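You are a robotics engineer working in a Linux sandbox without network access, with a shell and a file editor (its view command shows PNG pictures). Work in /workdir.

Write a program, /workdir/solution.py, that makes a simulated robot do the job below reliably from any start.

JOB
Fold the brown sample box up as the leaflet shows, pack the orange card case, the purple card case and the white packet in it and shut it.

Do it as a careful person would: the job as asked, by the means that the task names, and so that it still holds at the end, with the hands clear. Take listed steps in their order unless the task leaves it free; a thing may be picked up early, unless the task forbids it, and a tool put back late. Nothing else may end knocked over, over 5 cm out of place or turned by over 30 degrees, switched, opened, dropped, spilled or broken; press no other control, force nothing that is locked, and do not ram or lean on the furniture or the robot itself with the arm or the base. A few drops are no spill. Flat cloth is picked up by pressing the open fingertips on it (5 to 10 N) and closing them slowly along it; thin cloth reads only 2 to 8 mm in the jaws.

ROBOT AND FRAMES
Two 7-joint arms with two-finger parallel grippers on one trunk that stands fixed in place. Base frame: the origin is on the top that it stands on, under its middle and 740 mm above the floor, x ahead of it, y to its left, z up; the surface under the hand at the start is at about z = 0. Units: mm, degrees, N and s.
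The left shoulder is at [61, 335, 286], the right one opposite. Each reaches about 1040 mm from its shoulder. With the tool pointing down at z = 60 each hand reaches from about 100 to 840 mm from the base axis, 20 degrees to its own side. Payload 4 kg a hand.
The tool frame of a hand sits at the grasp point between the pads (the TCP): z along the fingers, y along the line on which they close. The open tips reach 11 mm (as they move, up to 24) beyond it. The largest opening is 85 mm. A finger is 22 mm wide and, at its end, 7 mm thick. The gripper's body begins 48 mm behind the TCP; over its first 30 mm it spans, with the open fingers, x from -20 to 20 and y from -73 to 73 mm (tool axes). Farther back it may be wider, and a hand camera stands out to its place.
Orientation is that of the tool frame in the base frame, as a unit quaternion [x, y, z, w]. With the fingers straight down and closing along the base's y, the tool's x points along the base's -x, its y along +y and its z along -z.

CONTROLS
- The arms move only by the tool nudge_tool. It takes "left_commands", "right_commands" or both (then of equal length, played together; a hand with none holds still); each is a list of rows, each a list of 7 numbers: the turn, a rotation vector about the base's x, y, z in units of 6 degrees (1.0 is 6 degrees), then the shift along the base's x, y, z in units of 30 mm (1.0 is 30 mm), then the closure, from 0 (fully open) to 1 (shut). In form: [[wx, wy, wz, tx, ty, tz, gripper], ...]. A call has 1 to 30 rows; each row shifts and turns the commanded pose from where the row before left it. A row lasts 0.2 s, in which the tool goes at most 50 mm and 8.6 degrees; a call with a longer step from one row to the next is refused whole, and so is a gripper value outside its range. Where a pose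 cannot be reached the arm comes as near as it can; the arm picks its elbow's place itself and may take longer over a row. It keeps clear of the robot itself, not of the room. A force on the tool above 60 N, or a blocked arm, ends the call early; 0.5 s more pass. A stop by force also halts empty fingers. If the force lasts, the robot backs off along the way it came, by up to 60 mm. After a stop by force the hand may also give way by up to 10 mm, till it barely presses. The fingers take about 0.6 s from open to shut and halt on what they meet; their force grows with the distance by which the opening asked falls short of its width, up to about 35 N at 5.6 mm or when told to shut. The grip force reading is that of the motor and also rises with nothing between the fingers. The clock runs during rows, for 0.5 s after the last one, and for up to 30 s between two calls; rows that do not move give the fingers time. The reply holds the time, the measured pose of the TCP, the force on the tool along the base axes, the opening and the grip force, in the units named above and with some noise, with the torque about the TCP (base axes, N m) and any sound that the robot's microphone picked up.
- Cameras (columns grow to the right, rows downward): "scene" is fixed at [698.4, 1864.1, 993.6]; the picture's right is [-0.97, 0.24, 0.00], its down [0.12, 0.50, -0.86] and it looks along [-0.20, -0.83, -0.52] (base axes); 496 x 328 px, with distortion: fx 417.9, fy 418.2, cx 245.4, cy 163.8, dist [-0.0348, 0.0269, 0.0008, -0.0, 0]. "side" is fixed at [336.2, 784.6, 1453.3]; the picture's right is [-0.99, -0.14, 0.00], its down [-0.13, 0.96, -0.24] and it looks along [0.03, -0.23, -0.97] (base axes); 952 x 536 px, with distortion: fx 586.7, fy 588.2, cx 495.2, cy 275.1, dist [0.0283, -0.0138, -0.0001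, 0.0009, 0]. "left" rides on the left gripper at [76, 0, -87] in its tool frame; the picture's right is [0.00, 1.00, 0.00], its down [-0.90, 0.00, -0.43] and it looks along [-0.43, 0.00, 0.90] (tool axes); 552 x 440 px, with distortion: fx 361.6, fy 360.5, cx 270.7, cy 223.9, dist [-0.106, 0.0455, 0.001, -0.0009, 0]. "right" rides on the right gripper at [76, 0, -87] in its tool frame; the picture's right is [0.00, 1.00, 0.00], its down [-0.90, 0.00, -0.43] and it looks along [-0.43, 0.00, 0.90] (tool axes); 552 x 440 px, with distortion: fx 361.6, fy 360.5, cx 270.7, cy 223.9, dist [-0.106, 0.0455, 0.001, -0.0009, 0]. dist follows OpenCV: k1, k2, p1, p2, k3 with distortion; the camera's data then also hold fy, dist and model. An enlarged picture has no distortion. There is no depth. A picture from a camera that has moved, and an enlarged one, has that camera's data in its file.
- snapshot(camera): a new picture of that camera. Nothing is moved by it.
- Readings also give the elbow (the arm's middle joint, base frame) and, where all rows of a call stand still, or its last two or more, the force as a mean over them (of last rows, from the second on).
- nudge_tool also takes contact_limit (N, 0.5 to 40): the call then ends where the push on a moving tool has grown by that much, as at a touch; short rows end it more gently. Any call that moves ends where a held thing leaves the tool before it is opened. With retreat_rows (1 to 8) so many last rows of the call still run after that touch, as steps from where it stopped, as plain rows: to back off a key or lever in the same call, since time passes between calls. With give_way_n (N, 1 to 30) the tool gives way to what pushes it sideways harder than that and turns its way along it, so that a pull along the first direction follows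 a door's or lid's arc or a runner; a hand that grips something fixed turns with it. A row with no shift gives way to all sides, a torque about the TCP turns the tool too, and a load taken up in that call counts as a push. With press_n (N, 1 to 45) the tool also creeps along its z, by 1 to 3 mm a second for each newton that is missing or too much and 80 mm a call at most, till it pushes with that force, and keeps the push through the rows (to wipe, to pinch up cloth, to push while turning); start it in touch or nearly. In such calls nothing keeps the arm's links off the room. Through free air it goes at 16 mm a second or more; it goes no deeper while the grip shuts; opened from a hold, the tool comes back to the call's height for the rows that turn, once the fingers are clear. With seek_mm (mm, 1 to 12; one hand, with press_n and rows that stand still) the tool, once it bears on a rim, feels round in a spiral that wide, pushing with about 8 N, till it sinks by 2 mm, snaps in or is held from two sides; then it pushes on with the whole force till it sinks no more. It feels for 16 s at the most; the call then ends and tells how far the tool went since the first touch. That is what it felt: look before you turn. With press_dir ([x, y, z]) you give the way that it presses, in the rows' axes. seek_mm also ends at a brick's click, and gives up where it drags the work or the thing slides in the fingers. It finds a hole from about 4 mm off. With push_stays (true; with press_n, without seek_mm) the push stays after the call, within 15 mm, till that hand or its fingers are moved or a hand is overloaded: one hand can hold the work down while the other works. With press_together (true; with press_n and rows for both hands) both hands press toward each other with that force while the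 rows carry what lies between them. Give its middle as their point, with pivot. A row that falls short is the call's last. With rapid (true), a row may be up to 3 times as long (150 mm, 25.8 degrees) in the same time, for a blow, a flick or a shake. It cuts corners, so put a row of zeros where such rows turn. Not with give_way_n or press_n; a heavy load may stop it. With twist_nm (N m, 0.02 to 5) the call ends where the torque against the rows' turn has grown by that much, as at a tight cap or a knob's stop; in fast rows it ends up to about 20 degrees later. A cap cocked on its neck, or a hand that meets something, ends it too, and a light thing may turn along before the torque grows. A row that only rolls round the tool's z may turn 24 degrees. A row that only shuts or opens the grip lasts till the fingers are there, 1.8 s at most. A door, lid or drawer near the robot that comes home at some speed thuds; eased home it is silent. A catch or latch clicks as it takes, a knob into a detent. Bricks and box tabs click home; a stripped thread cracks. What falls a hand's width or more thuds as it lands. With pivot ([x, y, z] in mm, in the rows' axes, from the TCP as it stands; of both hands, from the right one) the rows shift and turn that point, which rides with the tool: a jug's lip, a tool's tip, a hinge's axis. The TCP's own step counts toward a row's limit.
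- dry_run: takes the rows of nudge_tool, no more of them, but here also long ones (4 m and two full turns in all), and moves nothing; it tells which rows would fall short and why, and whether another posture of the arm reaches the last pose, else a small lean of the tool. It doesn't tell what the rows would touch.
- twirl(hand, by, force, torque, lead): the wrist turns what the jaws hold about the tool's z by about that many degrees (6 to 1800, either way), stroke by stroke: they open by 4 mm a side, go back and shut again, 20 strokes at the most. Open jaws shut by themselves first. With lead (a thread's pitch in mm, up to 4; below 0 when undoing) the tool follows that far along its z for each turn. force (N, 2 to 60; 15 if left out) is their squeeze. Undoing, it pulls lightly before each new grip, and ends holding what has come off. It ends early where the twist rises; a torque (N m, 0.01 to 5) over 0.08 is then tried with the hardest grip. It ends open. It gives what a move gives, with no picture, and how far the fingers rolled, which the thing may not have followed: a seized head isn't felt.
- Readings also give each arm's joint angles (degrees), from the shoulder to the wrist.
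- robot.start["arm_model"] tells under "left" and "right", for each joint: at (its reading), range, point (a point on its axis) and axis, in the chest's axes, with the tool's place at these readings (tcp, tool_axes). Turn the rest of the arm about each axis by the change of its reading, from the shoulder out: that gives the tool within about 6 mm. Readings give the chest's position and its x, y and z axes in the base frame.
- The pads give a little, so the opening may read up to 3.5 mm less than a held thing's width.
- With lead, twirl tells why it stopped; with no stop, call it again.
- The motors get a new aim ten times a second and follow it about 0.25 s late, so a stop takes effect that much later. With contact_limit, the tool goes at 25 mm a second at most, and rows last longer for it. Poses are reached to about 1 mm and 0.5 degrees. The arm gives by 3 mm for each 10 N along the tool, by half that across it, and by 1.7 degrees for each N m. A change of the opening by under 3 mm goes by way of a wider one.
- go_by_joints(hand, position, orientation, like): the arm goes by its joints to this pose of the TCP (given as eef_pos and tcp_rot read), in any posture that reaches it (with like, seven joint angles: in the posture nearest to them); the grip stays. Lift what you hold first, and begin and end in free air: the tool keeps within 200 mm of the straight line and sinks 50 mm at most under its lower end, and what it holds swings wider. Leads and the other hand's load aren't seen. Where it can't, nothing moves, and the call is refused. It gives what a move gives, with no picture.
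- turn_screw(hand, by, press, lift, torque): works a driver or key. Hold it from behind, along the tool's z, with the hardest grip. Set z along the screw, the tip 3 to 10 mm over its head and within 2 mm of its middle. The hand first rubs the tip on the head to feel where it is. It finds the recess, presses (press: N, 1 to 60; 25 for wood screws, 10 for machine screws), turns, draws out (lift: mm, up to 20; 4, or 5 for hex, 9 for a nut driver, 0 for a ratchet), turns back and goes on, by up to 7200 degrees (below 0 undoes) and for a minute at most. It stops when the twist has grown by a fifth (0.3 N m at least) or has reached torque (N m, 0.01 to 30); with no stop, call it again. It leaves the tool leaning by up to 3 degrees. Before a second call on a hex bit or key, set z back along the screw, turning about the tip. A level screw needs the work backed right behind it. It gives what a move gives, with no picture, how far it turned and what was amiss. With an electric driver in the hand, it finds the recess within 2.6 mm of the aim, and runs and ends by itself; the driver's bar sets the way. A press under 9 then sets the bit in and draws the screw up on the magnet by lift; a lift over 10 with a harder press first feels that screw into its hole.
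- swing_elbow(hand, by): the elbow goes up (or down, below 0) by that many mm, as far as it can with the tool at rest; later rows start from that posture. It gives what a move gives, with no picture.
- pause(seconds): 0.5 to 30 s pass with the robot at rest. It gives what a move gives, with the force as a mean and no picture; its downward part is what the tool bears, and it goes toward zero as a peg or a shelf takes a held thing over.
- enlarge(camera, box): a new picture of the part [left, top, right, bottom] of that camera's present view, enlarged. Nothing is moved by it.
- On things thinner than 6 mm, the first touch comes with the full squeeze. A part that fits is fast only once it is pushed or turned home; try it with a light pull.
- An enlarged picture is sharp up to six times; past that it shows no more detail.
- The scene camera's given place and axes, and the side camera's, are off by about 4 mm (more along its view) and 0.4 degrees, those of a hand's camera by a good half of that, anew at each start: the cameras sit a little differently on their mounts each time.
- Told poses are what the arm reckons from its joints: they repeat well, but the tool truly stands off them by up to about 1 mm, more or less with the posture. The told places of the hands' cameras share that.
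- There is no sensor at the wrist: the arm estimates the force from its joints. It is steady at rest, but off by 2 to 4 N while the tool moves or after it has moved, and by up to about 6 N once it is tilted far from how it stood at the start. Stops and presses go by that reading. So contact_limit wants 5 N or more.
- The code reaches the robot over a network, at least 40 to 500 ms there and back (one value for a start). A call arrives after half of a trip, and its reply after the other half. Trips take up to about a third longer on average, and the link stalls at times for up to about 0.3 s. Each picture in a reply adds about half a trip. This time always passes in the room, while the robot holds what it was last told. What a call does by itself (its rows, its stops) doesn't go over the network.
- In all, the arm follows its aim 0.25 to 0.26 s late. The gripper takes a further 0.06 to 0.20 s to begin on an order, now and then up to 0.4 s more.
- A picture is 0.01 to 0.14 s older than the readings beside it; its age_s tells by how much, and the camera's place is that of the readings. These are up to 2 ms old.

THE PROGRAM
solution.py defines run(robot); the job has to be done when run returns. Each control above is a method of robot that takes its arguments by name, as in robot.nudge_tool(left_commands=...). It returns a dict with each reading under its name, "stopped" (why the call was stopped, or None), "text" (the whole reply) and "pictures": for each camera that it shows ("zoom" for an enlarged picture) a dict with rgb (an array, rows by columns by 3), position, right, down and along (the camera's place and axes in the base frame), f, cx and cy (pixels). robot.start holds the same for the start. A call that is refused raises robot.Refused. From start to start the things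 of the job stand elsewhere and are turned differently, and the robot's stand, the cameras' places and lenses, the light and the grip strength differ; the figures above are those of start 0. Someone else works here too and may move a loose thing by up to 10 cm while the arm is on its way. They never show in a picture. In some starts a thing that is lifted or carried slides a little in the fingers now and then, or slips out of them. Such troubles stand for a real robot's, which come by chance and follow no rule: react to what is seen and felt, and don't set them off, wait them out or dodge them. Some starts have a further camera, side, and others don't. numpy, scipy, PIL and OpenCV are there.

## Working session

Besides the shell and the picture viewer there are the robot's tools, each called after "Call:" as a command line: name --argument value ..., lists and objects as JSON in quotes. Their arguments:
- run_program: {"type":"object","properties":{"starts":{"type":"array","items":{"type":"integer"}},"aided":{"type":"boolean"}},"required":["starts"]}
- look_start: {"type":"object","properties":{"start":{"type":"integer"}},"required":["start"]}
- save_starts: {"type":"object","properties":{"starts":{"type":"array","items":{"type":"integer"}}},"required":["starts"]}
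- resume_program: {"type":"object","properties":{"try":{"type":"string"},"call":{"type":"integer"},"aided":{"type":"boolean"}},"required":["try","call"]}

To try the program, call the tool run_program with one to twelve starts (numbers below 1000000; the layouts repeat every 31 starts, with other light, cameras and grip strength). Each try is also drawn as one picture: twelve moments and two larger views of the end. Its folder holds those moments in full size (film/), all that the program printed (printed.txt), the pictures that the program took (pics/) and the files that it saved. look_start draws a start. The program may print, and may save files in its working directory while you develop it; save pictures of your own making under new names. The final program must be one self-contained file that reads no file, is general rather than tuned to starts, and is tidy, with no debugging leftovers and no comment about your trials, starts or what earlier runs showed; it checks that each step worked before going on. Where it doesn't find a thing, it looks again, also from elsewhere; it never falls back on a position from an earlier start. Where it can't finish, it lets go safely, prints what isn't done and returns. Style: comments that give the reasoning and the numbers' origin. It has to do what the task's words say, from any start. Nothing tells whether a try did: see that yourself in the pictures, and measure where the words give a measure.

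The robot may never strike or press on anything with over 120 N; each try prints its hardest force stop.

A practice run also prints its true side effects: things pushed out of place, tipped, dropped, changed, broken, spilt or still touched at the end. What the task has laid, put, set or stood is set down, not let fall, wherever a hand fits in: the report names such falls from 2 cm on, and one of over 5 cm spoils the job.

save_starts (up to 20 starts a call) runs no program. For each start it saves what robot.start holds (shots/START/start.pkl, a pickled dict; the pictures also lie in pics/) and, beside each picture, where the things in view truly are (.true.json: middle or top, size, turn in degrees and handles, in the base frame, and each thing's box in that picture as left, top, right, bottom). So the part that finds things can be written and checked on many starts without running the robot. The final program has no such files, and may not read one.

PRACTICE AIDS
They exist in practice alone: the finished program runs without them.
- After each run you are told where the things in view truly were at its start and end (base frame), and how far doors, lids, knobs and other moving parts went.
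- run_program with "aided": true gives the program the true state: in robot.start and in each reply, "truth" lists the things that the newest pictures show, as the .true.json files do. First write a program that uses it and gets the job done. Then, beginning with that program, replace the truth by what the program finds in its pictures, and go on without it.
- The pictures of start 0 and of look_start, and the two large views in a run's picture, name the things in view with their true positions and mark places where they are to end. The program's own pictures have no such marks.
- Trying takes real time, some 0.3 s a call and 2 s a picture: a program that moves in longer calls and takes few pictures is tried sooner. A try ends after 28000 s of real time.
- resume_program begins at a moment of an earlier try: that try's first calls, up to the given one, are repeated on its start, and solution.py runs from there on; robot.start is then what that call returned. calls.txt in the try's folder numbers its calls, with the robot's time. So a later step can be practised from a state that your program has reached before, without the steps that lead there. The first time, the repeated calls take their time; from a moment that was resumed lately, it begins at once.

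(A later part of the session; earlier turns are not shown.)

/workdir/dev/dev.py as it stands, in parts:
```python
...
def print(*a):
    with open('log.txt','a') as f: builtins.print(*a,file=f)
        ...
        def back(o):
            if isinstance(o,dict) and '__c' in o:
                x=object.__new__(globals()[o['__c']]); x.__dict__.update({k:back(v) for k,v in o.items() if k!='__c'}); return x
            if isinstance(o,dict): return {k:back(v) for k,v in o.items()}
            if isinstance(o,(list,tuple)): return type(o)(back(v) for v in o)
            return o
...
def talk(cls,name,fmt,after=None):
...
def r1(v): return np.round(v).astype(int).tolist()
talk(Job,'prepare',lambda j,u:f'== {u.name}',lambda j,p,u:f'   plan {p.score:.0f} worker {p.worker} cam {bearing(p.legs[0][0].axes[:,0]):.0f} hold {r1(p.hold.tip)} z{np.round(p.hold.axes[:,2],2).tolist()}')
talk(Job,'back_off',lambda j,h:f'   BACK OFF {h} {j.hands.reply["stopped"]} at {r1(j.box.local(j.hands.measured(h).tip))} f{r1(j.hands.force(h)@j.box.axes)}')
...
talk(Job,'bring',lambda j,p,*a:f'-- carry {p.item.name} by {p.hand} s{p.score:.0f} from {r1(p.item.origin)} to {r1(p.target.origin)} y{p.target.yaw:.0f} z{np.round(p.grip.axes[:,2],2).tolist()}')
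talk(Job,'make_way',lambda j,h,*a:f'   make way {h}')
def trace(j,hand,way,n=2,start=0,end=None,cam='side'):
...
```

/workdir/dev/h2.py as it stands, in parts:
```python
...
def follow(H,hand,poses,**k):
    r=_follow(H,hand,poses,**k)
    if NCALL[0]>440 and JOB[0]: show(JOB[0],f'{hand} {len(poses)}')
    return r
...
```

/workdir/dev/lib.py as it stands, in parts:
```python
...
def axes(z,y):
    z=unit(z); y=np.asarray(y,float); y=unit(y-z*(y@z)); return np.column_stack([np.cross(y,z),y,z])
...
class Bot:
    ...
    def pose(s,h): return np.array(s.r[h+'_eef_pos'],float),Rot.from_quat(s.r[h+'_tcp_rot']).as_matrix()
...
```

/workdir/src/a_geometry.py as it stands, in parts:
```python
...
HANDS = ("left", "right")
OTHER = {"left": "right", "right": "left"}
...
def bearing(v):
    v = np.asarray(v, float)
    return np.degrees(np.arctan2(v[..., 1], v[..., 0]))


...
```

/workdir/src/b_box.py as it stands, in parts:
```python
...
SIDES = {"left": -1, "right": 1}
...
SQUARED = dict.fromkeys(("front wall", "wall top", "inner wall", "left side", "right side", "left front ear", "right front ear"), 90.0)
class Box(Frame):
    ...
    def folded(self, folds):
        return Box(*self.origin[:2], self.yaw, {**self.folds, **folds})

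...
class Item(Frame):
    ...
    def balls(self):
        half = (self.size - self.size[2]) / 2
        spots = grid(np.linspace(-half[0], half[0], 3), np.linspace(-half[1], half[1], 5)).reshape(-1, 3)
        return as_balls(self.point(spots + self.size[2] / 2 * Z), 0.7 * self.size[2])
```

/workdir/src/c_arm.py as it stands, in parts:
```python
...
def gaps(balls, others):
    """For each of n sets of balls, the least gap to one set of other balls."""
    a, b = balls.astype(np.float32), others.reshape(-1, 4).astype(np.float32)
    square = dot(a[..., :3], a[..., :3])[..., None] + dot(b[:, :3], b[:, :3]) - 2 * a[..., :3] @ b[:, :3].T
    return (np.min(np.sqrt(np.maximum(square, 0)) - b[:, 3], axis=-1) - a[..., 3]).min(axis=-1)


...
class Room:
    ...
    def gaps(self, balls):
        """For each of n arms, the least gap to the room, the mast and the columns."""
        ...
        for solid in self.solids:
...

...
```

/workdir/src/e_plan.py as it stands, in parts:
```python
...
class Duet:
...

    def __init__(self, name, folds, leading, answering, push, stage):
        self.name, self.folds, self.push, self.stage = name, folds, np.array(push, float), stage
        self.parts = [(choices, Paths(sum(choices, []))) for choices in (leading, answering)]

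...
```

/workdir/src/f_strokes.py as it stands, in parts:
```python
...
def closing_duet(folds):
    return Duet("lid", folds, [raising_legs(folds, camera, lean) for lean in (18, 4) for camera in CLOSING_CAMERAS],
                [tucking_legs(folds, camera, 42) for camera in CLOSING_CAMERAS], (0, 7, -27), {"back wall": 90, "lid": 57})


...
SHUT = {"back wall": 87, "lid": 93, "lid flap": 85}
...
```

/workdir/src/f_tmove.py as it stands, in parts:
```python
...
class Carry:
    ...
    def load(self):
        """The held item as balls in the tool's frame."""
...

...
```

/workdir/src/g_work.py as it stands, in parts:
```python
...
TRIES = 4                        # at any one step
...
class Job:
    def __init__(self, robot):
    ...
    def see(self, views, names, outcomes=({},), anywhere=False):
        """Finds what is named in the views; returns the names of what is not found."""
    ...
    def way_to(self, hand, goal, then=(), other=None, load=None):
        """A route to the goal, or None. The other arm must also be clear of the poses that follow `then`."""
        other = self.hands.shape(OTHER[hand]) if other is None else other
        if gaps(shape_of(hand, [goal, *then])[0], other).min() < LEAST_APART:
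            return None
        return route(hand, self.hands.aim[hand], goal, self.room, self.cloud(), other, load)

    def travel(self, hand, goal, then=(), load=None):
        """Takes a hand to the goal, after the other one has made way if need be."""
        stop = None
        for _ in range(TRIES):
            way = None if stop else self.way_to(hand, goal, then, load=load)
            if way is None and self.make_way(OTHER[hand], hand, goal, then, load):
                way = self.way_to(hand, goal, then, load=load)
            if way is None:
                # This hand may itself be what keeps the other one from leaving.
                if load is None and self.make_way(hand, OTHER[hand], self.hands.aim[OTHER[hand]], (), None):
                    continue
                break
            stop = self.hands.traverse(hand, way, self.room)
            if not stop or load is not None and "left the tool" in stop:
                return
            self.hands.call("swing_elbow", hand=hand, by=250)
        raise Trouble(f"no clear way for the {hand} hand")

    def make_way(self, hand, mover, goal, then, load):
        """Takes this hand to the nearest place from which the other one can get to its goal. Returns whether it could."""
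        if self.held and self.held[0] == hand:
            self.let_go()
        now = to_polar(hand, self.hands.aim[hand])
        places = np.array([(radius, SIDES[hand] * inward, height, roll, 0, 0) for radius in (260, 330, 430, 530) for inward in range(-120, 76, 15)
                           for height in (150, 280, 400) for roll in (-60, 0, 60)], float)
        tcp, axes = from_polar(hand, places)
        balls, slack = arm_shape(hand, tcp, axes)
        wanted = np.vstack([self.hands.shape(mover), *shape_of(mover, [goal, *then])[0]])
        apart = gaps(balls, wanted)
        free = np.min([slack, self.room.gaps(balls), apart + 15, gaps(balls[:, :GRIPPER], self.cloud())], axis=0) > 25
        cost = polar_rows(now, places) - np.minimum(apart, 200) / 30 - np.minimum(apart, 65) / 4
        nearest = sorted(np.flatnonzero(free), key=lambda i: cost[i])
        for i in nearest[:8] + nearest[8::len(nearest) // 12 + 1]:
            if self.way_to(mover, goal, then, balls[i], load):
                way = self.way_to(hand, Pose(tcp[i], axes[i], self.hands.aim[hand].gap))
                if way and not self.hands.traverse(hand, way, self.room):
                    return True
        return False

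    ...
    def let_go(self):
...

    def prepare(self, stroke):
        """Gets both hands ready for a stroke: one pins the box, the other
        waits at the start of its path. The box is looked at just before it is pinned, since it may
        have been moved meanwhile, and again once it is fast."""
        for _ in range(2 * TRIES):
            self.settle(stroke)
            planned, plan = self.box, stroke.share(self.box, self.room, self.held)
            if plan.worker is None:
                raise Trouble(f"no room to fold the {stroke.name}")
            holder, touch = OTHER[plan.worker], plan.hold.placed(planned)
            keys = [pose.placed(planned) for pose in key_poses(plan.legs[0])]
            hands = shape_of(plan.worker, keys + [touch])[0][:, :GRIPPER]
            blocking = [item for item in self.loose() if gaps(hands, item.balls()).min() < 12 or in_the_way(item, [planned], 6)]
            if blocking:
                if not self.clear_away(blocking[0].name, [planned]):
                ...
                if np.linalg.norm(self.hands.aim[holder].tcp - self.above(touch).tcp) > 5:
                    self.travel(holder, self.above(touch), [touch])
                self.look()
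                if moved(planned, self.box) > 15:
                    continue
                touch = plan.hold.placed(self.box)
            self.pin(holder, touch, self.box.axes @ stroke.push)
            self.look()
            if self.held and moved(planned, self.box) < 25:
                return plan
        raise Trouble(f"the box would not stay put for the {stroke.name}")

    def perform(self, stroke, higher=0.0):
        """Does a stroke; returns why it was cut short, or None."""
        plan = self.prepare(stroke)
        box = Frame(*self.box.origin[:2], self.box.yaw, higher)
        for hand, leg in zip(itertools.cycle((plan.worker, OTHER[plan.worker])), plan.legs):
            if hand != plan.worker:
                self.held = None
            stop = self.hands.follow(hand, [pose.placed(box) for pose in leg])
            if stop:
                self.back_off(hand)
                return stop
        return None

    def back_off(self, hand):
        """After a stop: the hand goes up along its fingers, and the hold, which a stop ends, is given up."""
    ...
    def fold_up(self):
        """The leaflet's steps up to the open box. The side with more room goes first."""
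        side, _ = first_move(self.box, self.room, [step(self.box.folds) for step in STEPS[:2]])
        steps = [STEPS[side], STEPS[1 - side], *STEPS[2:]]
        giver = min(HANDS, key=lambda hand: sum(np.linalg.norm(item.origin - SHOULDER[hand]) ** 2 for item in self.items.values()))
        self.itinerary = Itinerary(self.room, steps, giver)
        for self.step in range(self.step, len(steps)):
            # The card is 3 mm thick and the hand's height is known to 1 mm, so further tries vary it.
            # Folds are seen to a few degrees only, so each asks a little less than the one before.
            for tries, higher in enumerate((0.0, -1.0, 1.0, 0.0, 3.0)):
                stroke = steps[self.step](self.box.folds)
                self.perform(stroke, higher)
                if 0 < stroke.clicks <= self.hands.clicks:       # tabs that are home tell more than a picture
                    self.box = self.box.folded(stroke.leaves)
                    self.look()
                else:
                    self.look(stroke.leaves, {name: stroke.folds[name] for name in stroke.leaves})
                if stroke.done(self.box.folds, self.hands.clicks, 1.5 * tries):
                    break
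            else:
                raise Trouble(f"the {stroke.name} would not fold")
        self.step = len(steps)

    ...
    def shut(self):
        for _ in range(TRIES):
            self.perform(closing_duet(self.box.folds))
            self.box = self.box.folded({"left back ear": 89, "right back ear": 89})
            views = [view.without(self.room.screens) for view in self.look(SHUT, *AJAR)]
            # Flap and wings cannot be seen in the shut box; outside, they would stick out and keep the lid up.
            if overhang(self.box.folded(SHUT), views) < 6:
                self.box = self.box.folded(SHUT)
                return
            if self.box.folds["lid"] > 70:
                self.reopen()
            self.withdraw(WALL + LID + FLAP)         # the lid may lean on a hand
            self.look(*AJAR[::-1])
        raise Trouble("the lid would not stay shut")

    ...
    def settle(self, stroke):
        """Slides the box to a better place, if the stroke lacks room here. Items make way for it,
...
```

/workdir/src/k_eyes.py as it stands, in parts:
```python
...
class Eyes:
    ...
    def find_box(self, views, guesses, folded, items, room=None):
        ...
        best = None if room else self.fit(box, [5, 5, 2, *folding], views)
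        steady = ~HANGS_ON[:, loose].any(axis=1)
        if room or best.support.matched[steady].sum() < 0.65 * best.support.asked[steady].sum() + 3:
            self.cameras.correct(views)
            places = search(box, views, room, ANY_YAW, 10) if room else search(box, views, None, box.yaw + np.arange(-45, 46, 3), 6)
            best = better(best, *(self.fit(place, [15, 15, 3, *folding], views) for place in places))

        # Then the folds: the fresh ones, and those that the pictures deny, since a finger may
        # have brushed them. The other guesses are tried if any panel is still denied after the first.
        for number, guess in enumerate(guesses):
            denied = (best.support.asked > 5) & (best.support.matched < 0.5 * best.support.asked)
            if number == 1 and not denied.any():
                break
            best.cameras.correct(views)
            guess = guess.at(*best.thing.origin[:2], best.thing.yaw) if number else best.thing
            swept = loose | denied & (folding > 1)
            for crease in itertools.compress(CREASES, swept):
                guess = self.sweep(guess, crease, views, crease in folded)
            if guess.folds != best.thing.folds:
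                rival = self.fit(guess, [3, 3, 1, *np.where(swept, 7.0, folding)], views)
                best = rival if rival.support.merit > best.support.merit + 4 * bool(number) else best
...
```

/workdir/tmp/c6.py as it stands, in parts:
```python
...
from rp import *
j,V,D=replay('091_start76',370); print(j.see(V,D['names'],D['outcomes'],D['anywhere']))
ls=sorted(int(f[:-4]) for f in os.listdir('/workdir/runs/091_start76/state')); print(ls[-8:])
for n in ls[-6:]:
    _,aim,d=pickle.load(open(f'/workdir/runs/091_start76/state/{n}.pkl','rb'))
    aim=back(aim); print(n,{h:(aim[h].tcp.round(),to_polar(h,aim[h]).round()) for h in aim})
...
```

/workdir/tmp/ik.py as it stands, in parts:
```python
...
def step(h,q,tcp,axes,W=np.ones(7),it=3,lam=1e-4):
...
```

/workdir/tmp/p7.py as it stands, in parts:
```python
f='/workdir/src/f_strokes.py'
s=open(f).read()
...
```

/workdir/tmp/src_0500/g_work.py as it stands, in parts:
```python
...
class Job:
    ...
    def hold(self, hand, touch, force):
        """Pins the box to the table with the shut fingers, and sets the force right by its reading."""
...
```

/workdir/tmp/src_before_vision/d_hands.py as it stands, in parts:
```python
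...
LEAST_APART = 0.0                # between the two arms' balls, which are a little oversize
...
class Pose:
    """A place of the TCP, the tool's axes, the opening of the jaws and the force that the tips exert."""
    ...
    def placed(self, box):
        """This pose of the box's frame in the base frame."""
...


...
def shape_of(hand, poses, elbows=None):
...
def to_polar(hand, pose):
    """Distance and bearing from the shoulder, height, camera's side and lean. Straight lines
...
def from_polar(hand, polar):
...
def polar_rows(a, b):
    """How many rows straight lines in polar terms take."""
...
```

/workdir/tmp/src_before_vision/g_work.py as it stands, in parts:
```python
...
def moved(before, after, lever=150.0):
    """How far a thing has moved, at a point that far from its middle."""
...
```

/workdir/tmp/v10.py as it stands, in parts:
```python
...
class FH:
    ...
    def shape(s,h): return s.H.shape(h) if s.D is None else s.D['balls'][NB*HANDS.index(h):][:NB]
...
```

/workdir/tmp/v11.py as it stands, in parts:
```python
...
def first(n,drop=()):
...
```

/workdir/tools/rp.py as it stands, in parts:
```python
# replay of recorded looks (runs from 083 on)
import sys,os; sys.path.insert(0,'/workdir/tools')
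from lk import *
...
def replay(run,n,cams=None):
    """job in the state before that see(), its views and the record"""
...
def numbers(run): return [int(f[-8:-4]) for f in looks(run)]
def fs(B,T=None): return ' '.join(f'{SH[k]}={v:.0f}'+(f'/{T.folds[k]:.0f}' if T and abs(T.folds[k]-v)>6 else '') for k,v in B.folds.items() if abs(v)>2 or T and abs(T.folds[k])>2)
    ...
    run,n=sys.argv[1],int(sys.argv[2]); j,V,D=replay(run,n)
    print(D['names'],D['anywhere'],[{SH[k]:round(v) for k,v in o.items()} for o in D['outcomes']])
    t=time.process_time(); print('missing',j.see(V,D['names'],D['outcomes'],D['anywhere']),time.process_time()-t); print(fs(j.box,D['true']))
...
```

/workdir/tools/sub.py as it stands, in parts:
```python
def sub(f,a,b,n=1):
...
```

View /workdir/tmp/m.png

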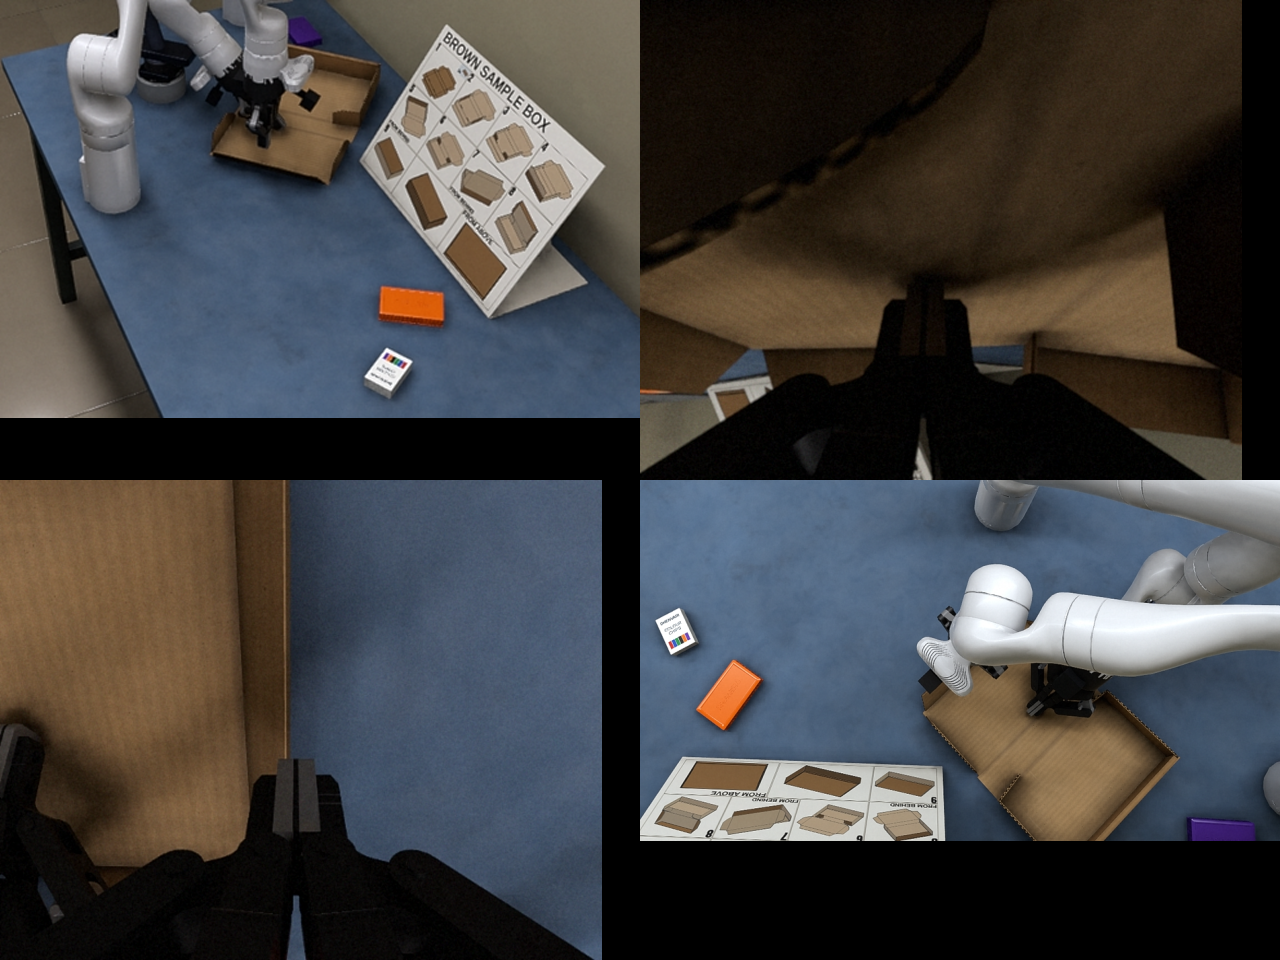

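```bash
cd /workdir; cat src/c_arm.py | sed -n 1,110p; cat > tmp/c7.py <<'E'
import sys; sys.path.insert(0,'/workdir/tools')
from rp import *
j,V,D=replay('091_start76',370); j.see(V,D['names'],D['outcomes'],D['anywhere'])
j.held=None
for n in (371,376):
    _,aim,d=pickle.load(open(f'/workdir/runs/091_start76/state/{n}.pkl','rb'))
    aim=back(aim); j.hands.aim=aim
    for hand in HANDS:
        other=shape_of(OTHER[hand],[aim[OTHER[hand]]])[0][0]
        print(n,hand,'apart',gaps(shape_of(hand,[aim[hand]])[0],other))
        for inward in (20,-20,-60,-100):
          for radius,h in((330,300),(430,360),(300,150)):
            t=time.process_time()
            g=Pose(*(p[0] for p in from_polar(hand,(radius,SIDES[hand]*inward,h,0,0,0))),0)
            w=j.way_to(hand,g,other=other)
            print('  ',inward,radius,h,g.tcp.round(),round(float(j.room.gaps(shape_of(hand,[g])[0])[0])),w and len(w),round(time.process_time()-t,1))
E
timeout 400 python3 tmp/c7.py
```

```text
# ---------------------------------------------------------------- the arms and the room

# Link lengths and joint ranges follow robot.start["arm_model"].
SHOULDER = {"left": np.array([60.0, 330.0, 286.0]), "right": np.array([60.0, -330.0, 286.0])}
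UPPER_ARM, FOREARM, WRIST = 420.8, 314.4, 309.5
FOLDED_REACH = 243.0             # shoulder to wrist with the elbow at its 145 degree limit
# N mm per radian, and mm per N for the tool itself: fitted to presses on the table in many postures.
JOINT_STIFFNESS = np.array([890e3] * 4 + [516e3] * 3)
GIVE_ALONG, GIVE_ACROSS = 0.28, 0.08
MOST_LEAD = 35.0                 # the robot counts as blocked when it is sent 40 mm beyond where it is
FULL_GAP = 85.0
TIP_X, TIP_Y = 11.0, 6.3         # half size of the two shut fingertips; one finger is TIP_Y thick

# The hand and the mast as balls (x, y, z, radius), fitted to their pictures.
HAND_BALLS = np.array([
    (0, 0, -85, 42), (0, 0, -130, 44), (0, 42, -65, 24), (0, -42, -65, 24),
    (80, 0, -98, 28), (-50, 0, -115, 18), (50, 0, -168, 36),
    (0, 0, -175, 44), (0, 0, -220, 46), (0, 0, -265, 48), (0, 0, -WRIST, 54)], float)
MAST_BALLS = np.array([(0, 0, 30, 45), (35, 0, 75, 32), (-70, 0, 65, 36)]
                      + [(10 - 0.25 * z, 0, z, 26) for z in range(100, 1000, 45)], float)
# The links' balls as shares of wrist, elbow and shoulder, and the arms' columns. They are a little
# larger than the arms look, since the robot refuses to bring its own parts closer than that.
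LINK_BALLS = np.array([(1 - t, t, 0, 53) for t in (0.2, 0.4, 0.6, 0.8)] + [(0, 1 - t, t, 60) for t in np.arange(6) / 6])
BASE_BALLS = np.array([(*SHOULDER[hand][:2], z, 62) for hand in HANDS for z in (40, 120, 200, 286)])
FEET = [(60, 330, 50), (60, -330, 50), (15, 0, 55), (-60, 0, 45)]      # of the arms and the mast
FINGERS, GRIPPER, ELBOW = 4, 11, 19     # an arm's balls run from the fingers by the gripper to the elbow


def tip_reach(gap):
    """How far the fingertips stand beyond the TCP: they swing on 57.5 mm links."""
    return math.sqrt(57.5 ** 2 - (gap / 2 - 5.7) ** 2) - 33.8


def tip_extent(axes, direction):
    """How far the shut fingertips' rim stands out from the tool's axis in a direction."""
    return TIP_X * np.abs(direction @ axes[:, 0]) + TIP_Y * np.abs(direction @ axes[:, 1])


def arm_posture(hand, tcp, axes, elbow=None):
    """For tool poses (n of them): the wrist, the elbow, the slack to the joint limits in mm and the
    last joint's roll. The elbow is taken at its highest place unless it is given."""
    shoulder, along = SHOULDER[hand], axes[:, :, 2]
    wrist = tcp - WRIST * along
    out = wrist - shoulder
    reach = np.sqrt(dot(out, out))
    if elbow is None:
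        toward = out / reach[:, None]
        ahead = np.clip((UPPER_ARM ** 2 - FOREARM ** 2 + reach ** 2) / (2 * reach), -UPPER_ARM, UPPER_ARM)
        elbow = shoulder + ahead[:, None] * toward + np.sqrt(UPPER_ARM ** 2 - ahead ** 2)[:, None] * unit(Z - toward * toward[:, 2:])
    forearm = np.einsum("ni,nij->jn", unit(wrist - elbow), axes)
    bend, roll = np.degrees(np.arccos(np.clip(forearm[2], -1, 1))), bearing(forearm.T)
    # The wrist bends by 117 degrees at most. The elbow is thrown aside when the wrist is nearly
    # straight or right over the shoulder, and from about 150 degrees of roll on.
    return wrist, elbow, np.min([UPPER_ARM + FOREARM - reach, reach - FOLDED_REACH, np.hypot(out[:, 0], out[:, 1]) - 130,
                                 4 * (117 - bend), 4 * (bend - 22), 2 * (150 - np.abs(roll))], axis=0), roll


def hand_balls(tcp, axes, gap=0.0):
    """The hand as balls, for n tool poses."""
    fingers = [(0, s * y, tip_reach(gap) - back, radius) for s in (-1, 1) for y, back, radius in ((gap / 2, 14, 11), (gap * 0.37 + 20, 52, 18))]
    return placed_balls(np.vstack([fingers, HAND_BALLS]), tcp, axes)


def placed_balls(local, tcp, axes):
    balls = np.repeat(local[None], len(tcp), axis=0)
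    balls[..., :3] = tcp[:, None] + local[:, :3] @ axes.transpose(0, 2, 1)
    return balls


def arm_shape(hand, tcp, axes, gap=0.0, elbow=None):
    """The moving part of the arm as balls, and the slack to its joint limits."""
    tcp, axes = np.reshape(tcp, (-1, 3)), np.reshape(axes, (-1, 3, 3))
    wrist, elbow, slack, _ = arm_posture(hand, tcp, axes, elbow)
    joints = np.stack(np.broadcast_arrays(wrist, elbow, SHOULDER[hand]), axis=1)
    links = np.repeat(LINK_BALLS[None], len(tcp), axis=0)
    links[..., :3] = LINK_BALLS[:, :3] @ joints
    return np.concatenate([hand_balls(tcp, axes, gap), links], axis=1), slack


class Chain:
    """An arm's joints. The robot takes the least joint motion for each row, so that the elbow
    drifts from its highest place; this rehearses where it goes."""

    def __init__(self, model, chest):
        self.points, self.axes = np.array(model["point"]) + chest, unit(model["axis"])
        self.readings, self.tcp = np.array(model["at"]), np.array(model["tcp"]) + chest

    def place(self, angles):
        """The joints' points and axes, the TCP and the tool's turn from the model's posture."""
        rotation, shift, points, axes = np.eye(3), np.zeros(3), [], []
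        for point, axis, joint in zip(self.points, self.axes, turn(self.axes * (angles - self.readings)[:, None])):
            points.append(rotation @ point + shift)
            axes.append(rotation @ axis)
            rotation, shift = rotation @ joint, shift + rotation @ (point - joint @ point)
        return np.array(points), np.array(axes), rotation @ self.tcp + shift, rotation

    def rehearse(self, angles, poses):
        """The joints' points and axes at each pose; the arm has the first pose at these angles."""
        angles = np.array(angles, float)
        _, _, first_tcp, first_turn = self.place(angles)
        postures = []
        for pose in poses:
            for _ in range(2):
                points, axes, tcp, rotation = self.place(angles)
                error = np.concatenate([(first_tcp + pose.tcp - poses[0].tcp - tcp) / 1000, np.radians(
                    turn_vector(pose.axes @ poses[0].axes.T @ first_turn @ rotation.T))])
                jacobian = np.vstack([np.cross(axes, tcp - points).T / 1000, axes.T])
                angles = angles + np.degrees(jacobian.T @ np.linalg.solve(jacobian @ jacobian.T + 1e-4 * np.eye(6), error))
            postures.append((points, axes))
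371 left apart [53.292892]
   20 330 300 [370. 217. 300.] -7 13 0.0
   20 430 360 [464. 183. 360.] -50 13 0.0
   20 300 150 [342. 227. 150.] 5 13 0.0
   -20 330 300 [370. 443. 300.] -205 21 0.0
   -20 430 360 [464. 477. 360.] -296 21 0.0
   -20 300 150 [342. 433. 150.] -178 21 0.0
   -60 330 300 [225. 616. 300.] -230 28 0.0
   -60 430 360 [275. 702. 360.] -326 29 0.0
   -60 300 150 [210. 590. 150.] -201 31 0.1
   -100 330 300 [  3. 655. 300.] -69 None 0.8
   -100 430 360 [-15. 753. 360.] -126 None 0.8
   -100 300 150 [  8. 625. 150.] -52 None 0.8
371 right apart [53.292892]
   20 330 300 [ 370. -217.  300.] 225 None 0.0
   20 430 360 [ 464. -183.  360.] 171 None 0.7
   20 300 150 [ 342. -227.  150.] 171 None 0.0
   -20 330 300 [ 370. -443.  300.] 228 None 0.8
   -20 430 360 [ 464. -477.  360.] 283 None 0.7
   -20 300 150 [ 342. -433.  150.] 171 None 0.8
   -60 330 300 [ 225. -616.  300.] 228 None 0.9
   -60 430 360 [ 275. -702.  360.] 289 None 0.9
   -60 300 150 [ 210. -590.  150.] 171 None 0.8
   -100 330 300 [   3. -655.  300.] 228 None 0.8
   -100 430 360 [ -15. -753.  360.] 287 None 0.8
   -100 300 150 [   8. -625.  150.] 171 None 0.9
376 left apart [70.64192]
   20 330 300 [370. 217. 300.] -7 11 0.0
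   20 430 360 [464. 183. 360.] -50 10 0.0
   20 300 150 [342. 227. 150.] 5 10 0.0
   -20 330 300 [370. 443. 300.] -205 18 0.0
   -20 430 360 [464. 477. 360.] -296 18 0.0
   -20 300 150 [342. 433. 150.] -178 18 0.0
   -60 330 300 [225. 616. 300.] -230 25 0.0
   -60 430 360 [275. 702. 360.] -326 26 0.0
   -60 300 150 [210. 590. 150.] -201 26 0.1
   -100 330 300 [  3. 655. 300.] -69 None 0.7
   -100 430 360 [-15. 753. 360.] -126 39 0.8
   -100 300 150 [  8. 625. 150.] -52 None 0.7
376 right apart [70.64192]
   20 330 300 [ 370. -217.  300.] 225 None 0.0
   20 430 360 [ 464. -183.  360.] 171 None 0.7
   20 300 150 [ 342. -227.  150.] 171 None 0.0
   -20 330 300 [ 370. -443.  300.] 228 None 0.8
   -20 430 360 [ 464. -477.  360.] 283 None 0.8
   -20 300 150 [ 342. -433.  150.] 171 None 0.8
   -60 330 300 [ 225. -616.  300.] 228 None 0.8
   -60 430 360 [ 275. -702.  360.] 289 None 0.9
   -60 300 150 [ 210. -590.  150.] 171 None 0.9
   -100 330 300 [   3. -655.  300.] 228 None 0.9
   -100 430 360 [ -15. -753.  360.] 287 None 0.9
   -100 300 150 [   8. -625.  150.] 171 None 0.9
```

```bash
cd /workdir; cp -r src tmp/src_091; cat > tmp/e1.py <<'E'
import sys; sys.path.insert(0,'/workdir/tools')
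from sub import sub
W='/workdir/src/g_work.py'
sub(W,'''        other = self.hands.shape(OTHER[hand]) if other is None else other
        if gaps(shape_of(hand, [goal, *then])[0], other).min() < LEAST_APART:
            return None
''','''        other = self.hands.shape(OTHER[hand]) if other is None else other
        shapes = shape_of(hand, [goal, *then])[0]
        if gaps(shapes, other).min() < LEAST_APART or self.room.gaps(shapes[:1])[0] < -10:
            return None
''')
sub(W,'''            if way is None and self.make_way(OTHER[hand], hand, goal, then, load):
                way = self.way_to(hand, goal, then, load=load)
            if way is None:
                # This hand may itself be what keeps the other one from leaving.
                if load is None and self.make_way(hand, OTHER[hand], self.hands.aim[OTHER[hand]], (), None):
                    continue
                break
''','''            if way is None and self.make_way(OTHER[hand], goal, then, load):
                way = self.way_to(hand, goal, then, load=load)
            if way is None:
                # Where the arms cross, this hand may itself be what keeps the other one from leaving.
                if load is None and self.make_way(hand):
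                    continue
                break
''')
sub(W,'''    def make_way(self, hand, mover, goal, then, load):
        """Takes this hand to the nearest place from which the other one can get to its goal. Returns whether it could."""
        if self.held and self.held[0] == hand:
            self.let_go()
        now = to_polar(hand, self.hands.aim[hand])
''','''    def make_way(self, hand, goal=None, then=(), load=None):
        """Takes this hand to the nearest place from which the other one can get to its goal or,
        without a goal, far away from the other arm. Returns whether it could."""
        if self.held and self.held[0] == hand:
            self.let_go()
        mover, now = OTHER[hand], to_polar(hand, self.hands.aim[hand])
''')
sub(W,'''        wanted = np.vstack([self.hands.shape(mover), *shape_of(mover, [goal, *then])[0]])
        apart = gaps(balls, wanted)
''','''        apart = gaps(balls, np.vstack([self.hands.shape(mover), *(shape_of(mover, [goal, *then])[0] if goal else ())]))
''')
sub(W,'''        cost = polar_rows(now, places) - np.minimum(apart, 200) / 30 - np.minimum(apart, 65) / 4
''','''        cost = polar_rows(now, places) - np.minimum(apart, 200) / 30 - np.minimum(apart, 65 if goal else 250) / 4
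''')
sub(W,'''            if self.way_to(mover, goal, then, balls[i], load):
''','''            if not goal or self.way_to(mover, goal, then, balls[i], load):
''')
# strokes are made anew from the folds as they stand
sub(W,'''    def prepare(self, stroke):
        """Gets both hands ready for a stroke: one pins the box, the other
        waits at the start of its path. The box is looked at just before it is pinned, since it may
        have been moved meanwhile, and again once it is fast."""
        for _ in range(2 * TRIES):
            self.settle(stroke)
''','''    def prepare(self, step):
        """Gets both hands ready for the stroke that a step makes of the folds: one pins the box, the other
        waits at the start of its path. The box is looked at just before it is pinned, since it may
        have been moved meanwhile, and again once it is fast. A panel that had caught may have come free by then."""
        for _ in range(2 * TRIES):
            stroke = step(self.box.folds)
            self.settle(stroke)
''')
sub(W,'''            if self.held and moved(planned, self.box) < 25:
                return plan
''','''            if self.held and moved(planned, self.box) < 25 and all(abs(self.box.folds[name] - stroke.folds[name]) < 15 for name in stroke.leaves):
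                return stroke, plan
''')
sub(W,'''    def perform(self, stroke, higher=0.0):
        """Does a stroke; returns why it was cut short, or None."""
        plan = self.prepare(stroke)
''','''    def perform(self, step, higher=0.0):
        """Does a step's stroke, as far as it will go, and returns it."""
        stroke, plan = self.prepare(step)
''')
sub(W,'''            stop = self.hands.follow(hand, [pose.placed(box) for pose in leg])
            if stop:
                self.back_off(hand)
                return stop
        return None
''','''            if self.hands.follow(hand, [pose.placed(box) for pose in leg]):
                self.back_off(hand)
                break
        return stroke
''')
sub(W,'''                stroke = steps[self.step](self.box.folds)
                self.perform(stroke, higher)
''','''                stroke = self.perform(steps[self.step], higher)
''')
sub(W,'self.perform(closing_duet(self.box.folds))','self.perform(closing_duet)')
sub('/workdir/src/e_plan.py','''        self.name, self.folds, self.push, self.stage = name, folds, np.array(push, float), stage
''','''        self.name, self.folds, self.push, self.leaves, self.stage = name, folds, np.array(push, float), leaves, stage
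''')
sub('/workdir/src/e_plan.py','def __init__(self, name, folds, leading, answering, push, stage):','def __init__(self, name, folds, leading, answering, push, stage, leaves):')
sub('/workdir/src/f_strokes.py','''(0, 7, -27), {"back wall": 90, "lid": 57})''','''(0, 7, -27), {"back wall": 90, "lid": 57}, SHUT)''')
K='/workdir/src/k_eyes.py'
sub(K,'''        # have brushed them. The other guesses are tried if any panel is still denied after the first.
''','''        # have brushed them. The other guesses are tried if the first one is not borne out.
''')
sub(K,'''            if number == 1 and not denied.any():
''','''            if number == 1 and not denied.any() and all(abs(best.thing.folds[crease] - box.folds[crease]) < 20 for crease in folded):
''')
D='/workdir/dev/dev.py'
sub(D,'''talk(Job,'prepare',lambda j,u:f'== {u.name}',lambda j,p,u:f'   plan {p.score:.0f} worker {p.worker} cam {bearing(p.legs[0][0].axes[:,0]):.0f} hold {r1(p.hold.tip)} z{np.round(p.hold.axes[:,2],2).tolist()}')''',
'''def _plan(r): u,p=r; return f'   plan {u.name} {p.score:.0f} worker {p.worker} cam {bearing(p.legs[0][0].axes[:,0]):.0f} hold {r1(p.hold.tip)} z{np.round(p.hold.axes[:,2],2).tolist()}'
talk(Job,'prepare',lambda j,u:f'== step {j.step}',lambda j,r,u:_plan(r))''')
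sub(D,"lambda j,h,*a:f'   make way {h}')","lambda j,h,*a:f'   make way {h}' if a else f'   RETIRE {h}')")
E
python3 tmp/e1.py; sed -n '/^def raising_legs/,/^def tucking_legs/p' src/f_strokes.py; cd tools; python3 rp.py 091_start66 166;  python3 rp.py 091_start66 146
```

```text
def raising_legs(folds, camera, lean):
    """One hand's part in shutting the box: it raises the back wall, brings the lid over, and then
    pins it beside its crease: lightly while the flap is bent against the lid's spring, then hard
    enough to take that spring away. Till the wall stands, the fingers go slowly and keep to the lid's end.
    Else the wall lags behind, and the lid bends over and jams its wings on the ears. So would a lid that is
    still bent from an earlier try; that one is pushed beside its crease, as soon as the hand fits in there."""
    wall, lid, low, axes = folds["back wall"], folds["lid"], lowered(folds), downward(camera, lean * Y)
    far, near, bent = LID - 15, 70, np.clip(lid + 12, 14, low)
    inmost = far if lid < 20 else 10

    def raising(angle):
        bend = np.interp(angle, (wall, 90), (lid, bent))
        return behind_lid(angle, bend, np.interp(angle + bend + lean, (100, 125), (far, inmost)), axes)

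    touch = raising(wall).pushing(NO_PUSH)
    beside = touch.shifted(28 * Y)          # beyond the flap, which overhangs the lid's end
    rising = linked([(beside.lifted_to(max(HOVER, beside.tip[2]) + 25), 0), (beside, 25), (touch, 8)])
    rising += [raising(angle) for angle in np.arange(90, wall, -1.6)[::-1]]
    rising += [behind_lid(90, angle, min(inmost, np.interp(angle, (38, 57), (far, 85))), axes) for angle in np.arange(57, bent, -1.6)[::-1]]
    rising += between(rising[-1], behind_lid(90, max(57, bent), near, axes), 8)
    over = behind_lid(90, low, near, axes)
    pin = facing_pose(Box(0, 0, 0, {"back wall": 90, "lid": low}).on_panel("lid", (0, LID_CREASE + 10), 0), -Y, downward(camera))
    pinning = linked([(over, 0), (over.shifted(8 * Z + 5 * Y), 5), (pin.shifted(14 * Z + 3 * Y), 14), (pin.shifted(3 * Z), 5), (pin.pushing(-8 * Z), 4)])
    leaving = linked([(pin, 0), (pin.shifted(6 * Z), 4), (pin.shifted(50 * Z + 70 * Y), 25)])
    return [rising, between(rising[-1], over, 4), pinning, between(pinning[-1], pin.pushing(-24 * Z), 4), leaving]


def tucking_legs(folds, camera, lean):
['brown sample box', 'purple card case', 'white packet', 'orange card case'] False [{'FW': 90, 'WT': 90, 'IW': 90, 'LS': 90, 'RS': 90, 'LFE': 90, 'RFE': 90}, {'FW': 108, 'WT': 29, 'IW': 1, 'LS': 81, 'RS': 82, 'LFE': 82, 'RFE': 82}]
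missing [] 3.5761317950000002
FW=29/36 WT=108/30 IW=90/6 LS=81 LFE=81 LBE=-32 RS=82 RFE=82 RBE=-32
{'T': '8/8', 'FW': '16/18', 'WT': '10/12', 'IW': '1/4', 'BW': '14/14', 'LID': '6/6', 'FL': '41/43', 'LS': '26/28', 'LFE': '11/12', 'LBE': '22/24', 'LW': '15/16', 'RS': '45/45', 'RFE': '10/14', 'RBE': '31/33', 'RW': '49/50'}
['brown sample box', 'purple card case', 'white packet', 'orange card case'] False [{'FW': 52, 'WT': 20}, {'FW': 0, 'WT': 1}]
missing [] 1.4248836390000001
FW=108/88 WT=29/58 IW=1/20 LS=81 LFE=82/95 LBE=-32 RS=82 RFE=82/95 RBE=-32
{'T': '8/8', 'FW': '23/23', 'BW': '12/12', 'LID': '5/5', 'FL': '42/42', 'LS': '33/34', 'LFE': '9/20', 'LBE': '26/29', 'LW': '18/18', 'RS': '24/24', 'RFE': '1/1', 'RBE': '12/13', 'RW': '37/37'}
```

```bash
cd /workdir; cat > tmp/c8.py <<'E'
import sys; sys.path.insert(0,'/workdir/tools')
from rp import *
j,V,D=replay('091_start66',166)
o=[D['outcomes'][0],{k:j.box.folds[k] for k in D['outcomes'][0]}]; print(o[1])
print(j.see(V,D['names'],o,False)); print(fs(j.box,D['true']))
E
timeout 200 python3 tmp/c8.py; sed -n 1,40p tmp/v10.py; sed -n 1,30p tmp/v11.py; cat runs/091_start66/calls.txt | sed -n 138,168p | cut -c1-120
```

```text
{'front wall': np.float64(48.6042945151253), 'wall top': np.float64(28.301343260554788), 'inner wall': np.float64(-0.9049729764646547), 'left side': np.float64(81.71616946557793), 'right side': np.float64(82.13756351993233), 'left front ear': np.float64(81.42746193325593), 'right front ear': np.float64(81.40727543603414)}
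[]
FW=29/36 WT=108/30 IW=90/6 LS=81 LFE=81 LBE=-32 RS=82 RFE=82 RBE=-32
# sequential tracking on the recorded looks (old format)
import sys; sys.path.insert(0,'/workdir/tools')
from vw import *
class FH:
    def __init__(s,n): s.robot=FakeRobot(n); s.H=Hands(s.robot); s.D=None
    def shape(s,h): return s.H.shape(h) if s.D is None else s.D['balls'][NB*HANDS.index(h):][:NB]
    def measured(s,h): return s.H.measured(h) if s.D is None else s.D['hands'][h]
def titem(D,k):
    t=D['truth'].get(k); return t and Item(k,*t['centre'][:2],t['yaw'],t['foot_top_z'][0])
def track(n,drop=(),verbose=False,upto=999,show=None):
    H=FH(n)
    for c in drop: H.robot.start['pictures'].pop(c)
    E=Eyes(H); V=[E.view(c,p) for c,p in H.robot.start['pictures'].items()]; t0=time.process_time(); L=looks(f'078_start{n}')
    B=E.find_box(V,[Box(300,0,0)],{},[],load(L[0])['room']); folds=B.folds; R=[]; FE=[]; IE=[]
    for i,f in enumerate(L[:upto]):
        D=H.D=load(f); T=D['true']; t=time.process_time(); E.cameras=E.cameras.spread_out()
        V=[E.view(c,p) for c,p in D['pics'].items() if c not in drop]
        V=[v.without([titem(D,k).corners(4) for k in SIZES if titem(D,k) and k not in D['pitems'] and titem(D,k).origin[2]>10]) for v in V]
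        box=D['pbox'].folded(folds); ex=D['expected']; out=[ex]+([{k:folds[k] for k in ex}] if ex else []); closing=ex.get('lid',0)>80
        if closing: out=[SHUT]+AJAR; box=box.folded({'left back ear':89,'right back ear':89})
        if 'inner wall' in ex and T.rolled(): box=box.folded(SQUARED); out=[{}]; ex={}
        st=lambda f: box.folded(f).pinned(box.local(D['held'][1].tip)[1]) if D['held'] else box.folded(f)
        its=[x for x in (titem(D,k) for k in D['pitems']) if x]
        F=E.find_box(V,[st(f) for f in out],out[0],its)
        o=''; bad=False
        if F is None: o+='LOST '; F=T; bad=True
        folds={**F.folds,'floor':0}
        d=T.local(F.origin); R.append([*d[:2],wrap(F.yaw-T.yaw)]); bad|=np.hypot(*d[:2])>2.2
        o+=f'{d[0]:.1f} {d[1]:.1f} {wrap(F.yaw-T.yaw):.2f} '
        if closing: o+=f'shut {[round(overhang(F.folded(SHUT),[v])) for v in V]} true {T.folds["back wall"]:.0f} {T.folds["lid"]:.0f} '+' '.join(f'{F.folds[k]:.0f}' for k in SHUT); bad=True
        for k in PANELS:
            e=F.folds[k]-T.folds[k]; live=k=='floor' or 'brown sample box '+k in D['truth']
            if k in ex and live: FE.append((SH[k],e))
            if live and k not in('wall top','inner wall') and abs(e)>(3.5 if verbose else 5 if k in ex else 9): o+=f' {SH[k]}{"*"*(k in ex)}{T.folds[k]:.0f}{e:+.0f}(s{E.unsure[CREASES.index(k)]:.0f})'; bad=True
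        for k,it in D['pitems'].items():
            x=titem(D,k); G=E.find_item(V,it,F)
            if G is None: o+=f' {k[:3]} NONE'; bad=True
            elif x and G is not it:
                e=np.linalg.norm((G.origin-x.origin)[:2]); a=abs(wrap(2*(G.yaw-x.yaw))/2); IE.append((e,a))
                if e>3.5 or a>4: o+=f' {k[:3]} {e:.1f} {a:.0f}'; bad=True
# global search at the start
from vw import *
def first(n,drop=()):
    r=FakeRobot(n)
    for c in drop: r.start['pictures'].pop(c)
    j=Job(r); E=j.eyes; V=[E.view(c,p) for c,p in E.whole.items()]; t0=time.process_time(); T=truths(n)
    miss=j.see(V,[ROOM,BOX,*SIZES],anywhere=True); t1=time.process_time()
    F,q=find_leaflet([v for v in V if v.camera not in HANDS],j.room.table); L=[t for k,t in T.items() if 'leaflet' in k]
    o=f'{n} q{q:.2f} '+(f'{np.linalg.norm(F.point((0,96,0))[:2]-L[0]["centre"][:2]):.0f} {wrap(2*(F.yaw-L[0]["yaw"]))/2:.0f}' if L else '')
    for k,G in {BOX:j.box,**j.items}.items():
        t=T.get(k); m=1+(k!=BOX)
        o+=f' | {k[:3]} '+('MISSING' if k in miss else f'{np.linalg.norm(G.origin[:2]-t["centre"][:2]):.1f} {wrap(m*(G.yaw-t["yaw"]))/m:.0f}'+(' z' if G.origin[2] else '') if t else 'no truth')
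    print(o,' '.join(f'{SH[k]}{a:.0f}' for k,a in j.box.folds.items() if abs(a)>2),f't{t1-t0:.1f}')
if __name__=='__main__':
    drop=[a for a in sys.argv[1:] if a in('side','scene')]
    for n in sys.argv[1:]:
        if n.isdigit(): first(int(n),drop)
138 203.1 s snapshot
139 203.2 s snapshot
140 203.3 s enlarge
141 210.2 s nudge_tool
142 215.6 s nudge_tool
143 215.7 s enlarge
144 215.8 s snapshot
145 215.9 s snapshot
146 216.0 s enlarge
147 219.4 s nudge_tool
148 223.0 s nudge_tool
149 223.8 s swing_elbow
150 227.0 s nudge_tool
151 227.1 s enlarge
152 227.2 s snapshot
153 227.3 s snapshot
154 227.4 s enlarge
155 231.4 s nudge_tool
156 231.4 s enlarge
157 231.5 s snapshot
158 231.7 s snapshot
159 231.8 s enlarge
160 238.8 s nudge_tool
161 245.3 s nudge_tool
162 247.5 s nudge_tool
163 247.5 s enlarge
164 247.6 s snapshot
165 247.8 s snapshot
166 247.9 s enlarge
167 251.2 s nudge_tool
168 252.0 s nudge_tool
```

```bash
cd /workdir; sed -i 's/^print(j.see(V,D\[.names.\],o,False))/print(j.see(V,D["names"],o[::-1],False))/' tmp/c8.py; cat >> tmp/c8.py <<'E'
# rolls that succeeded, judged with the unrolled guess first
import glob
for run in ('091_start63','091_start64','091_start67','091_start70','091_start71','091_start77','091_start78','091_start81'):
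    if not os.path.exists(f'/workdir/runs/{run}'): continue
    N=numbers(run); prev=None
    for n in N:
        D=pickle.load(open(f'/workdir/runs/{run}/looks/{n:04d}.pkl','rb'))
        if D['prior']['box']['folds']['inner wall']>80:
            j,V,D=replay(run,n); before={k:prev['after']['box']['folds'][k] for k in SQUARED}; j.box=j.box.folded(before)
            j.see(V,D['names'],[before,SQUARED],False); print(run,n,fs(j.box,D['true'])); break
        prev=D
E
timeout 400 python3 tmp/c8.py
```

```text
{'front wall': np.float64(48.6042945151253), 'wall top': np.float64(28.301343260554788), 'inner wall': np.float64(-0.9049729764646547), 'left side': np.float64(81.71616946557793), 'right side': np.float64(82.13756351993233), 'left front ear': np.float64(81.42746193325593), 'right front ear': np.float64(81.40727543603414)}
[]
FW=37 WT=32 IW=3 LS=82 LFE=81 LBE=-32 RS=82 RFE=82 RBE=-32
091_start63 295 FW=90 WT=96/87 IW=90 LS=89 LFE=90 LBE=-33 RS=88 RFE=90 RBE=-33
091_start64 191 FW=89 WT=90 IW=90 LS=90 LFE=90 LBE=-29 RS=89 RFE=90 RBE=-33
091_start67 178 FW=90 WT=89 IW=90 LS=89 LFE=90 LBE=-32 RS=89 RFE=90 RBE=-32
091_start70 210 FW=89 WT=90 IW=90 LS=90 LFE=90 LBE=-18 RS=89 RFE=99/90 RBE=-26
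091_start71 224 FW=90 WT=69/88 IW=14/91 LS=89 LFE=88 LBE=-33 RS=90 RFE=88 RBE=-33
091_start77 277 FW=89 WT=90 IW=90 LS=89 LFE=90 LBE=-35 RS=90 RFE=90 RBE=-33
091_start78 233 FW=84 WT=90 IW=90 LS=89 LFE=100/90 LBE=-32 RS=90 RFE=100/90 RBE=-31
091_start81 146 FW=90 WT=90 IW=90 LS=88 LFE=90 LBE=-32 RS=88 RFE=88 RBE=-26
```

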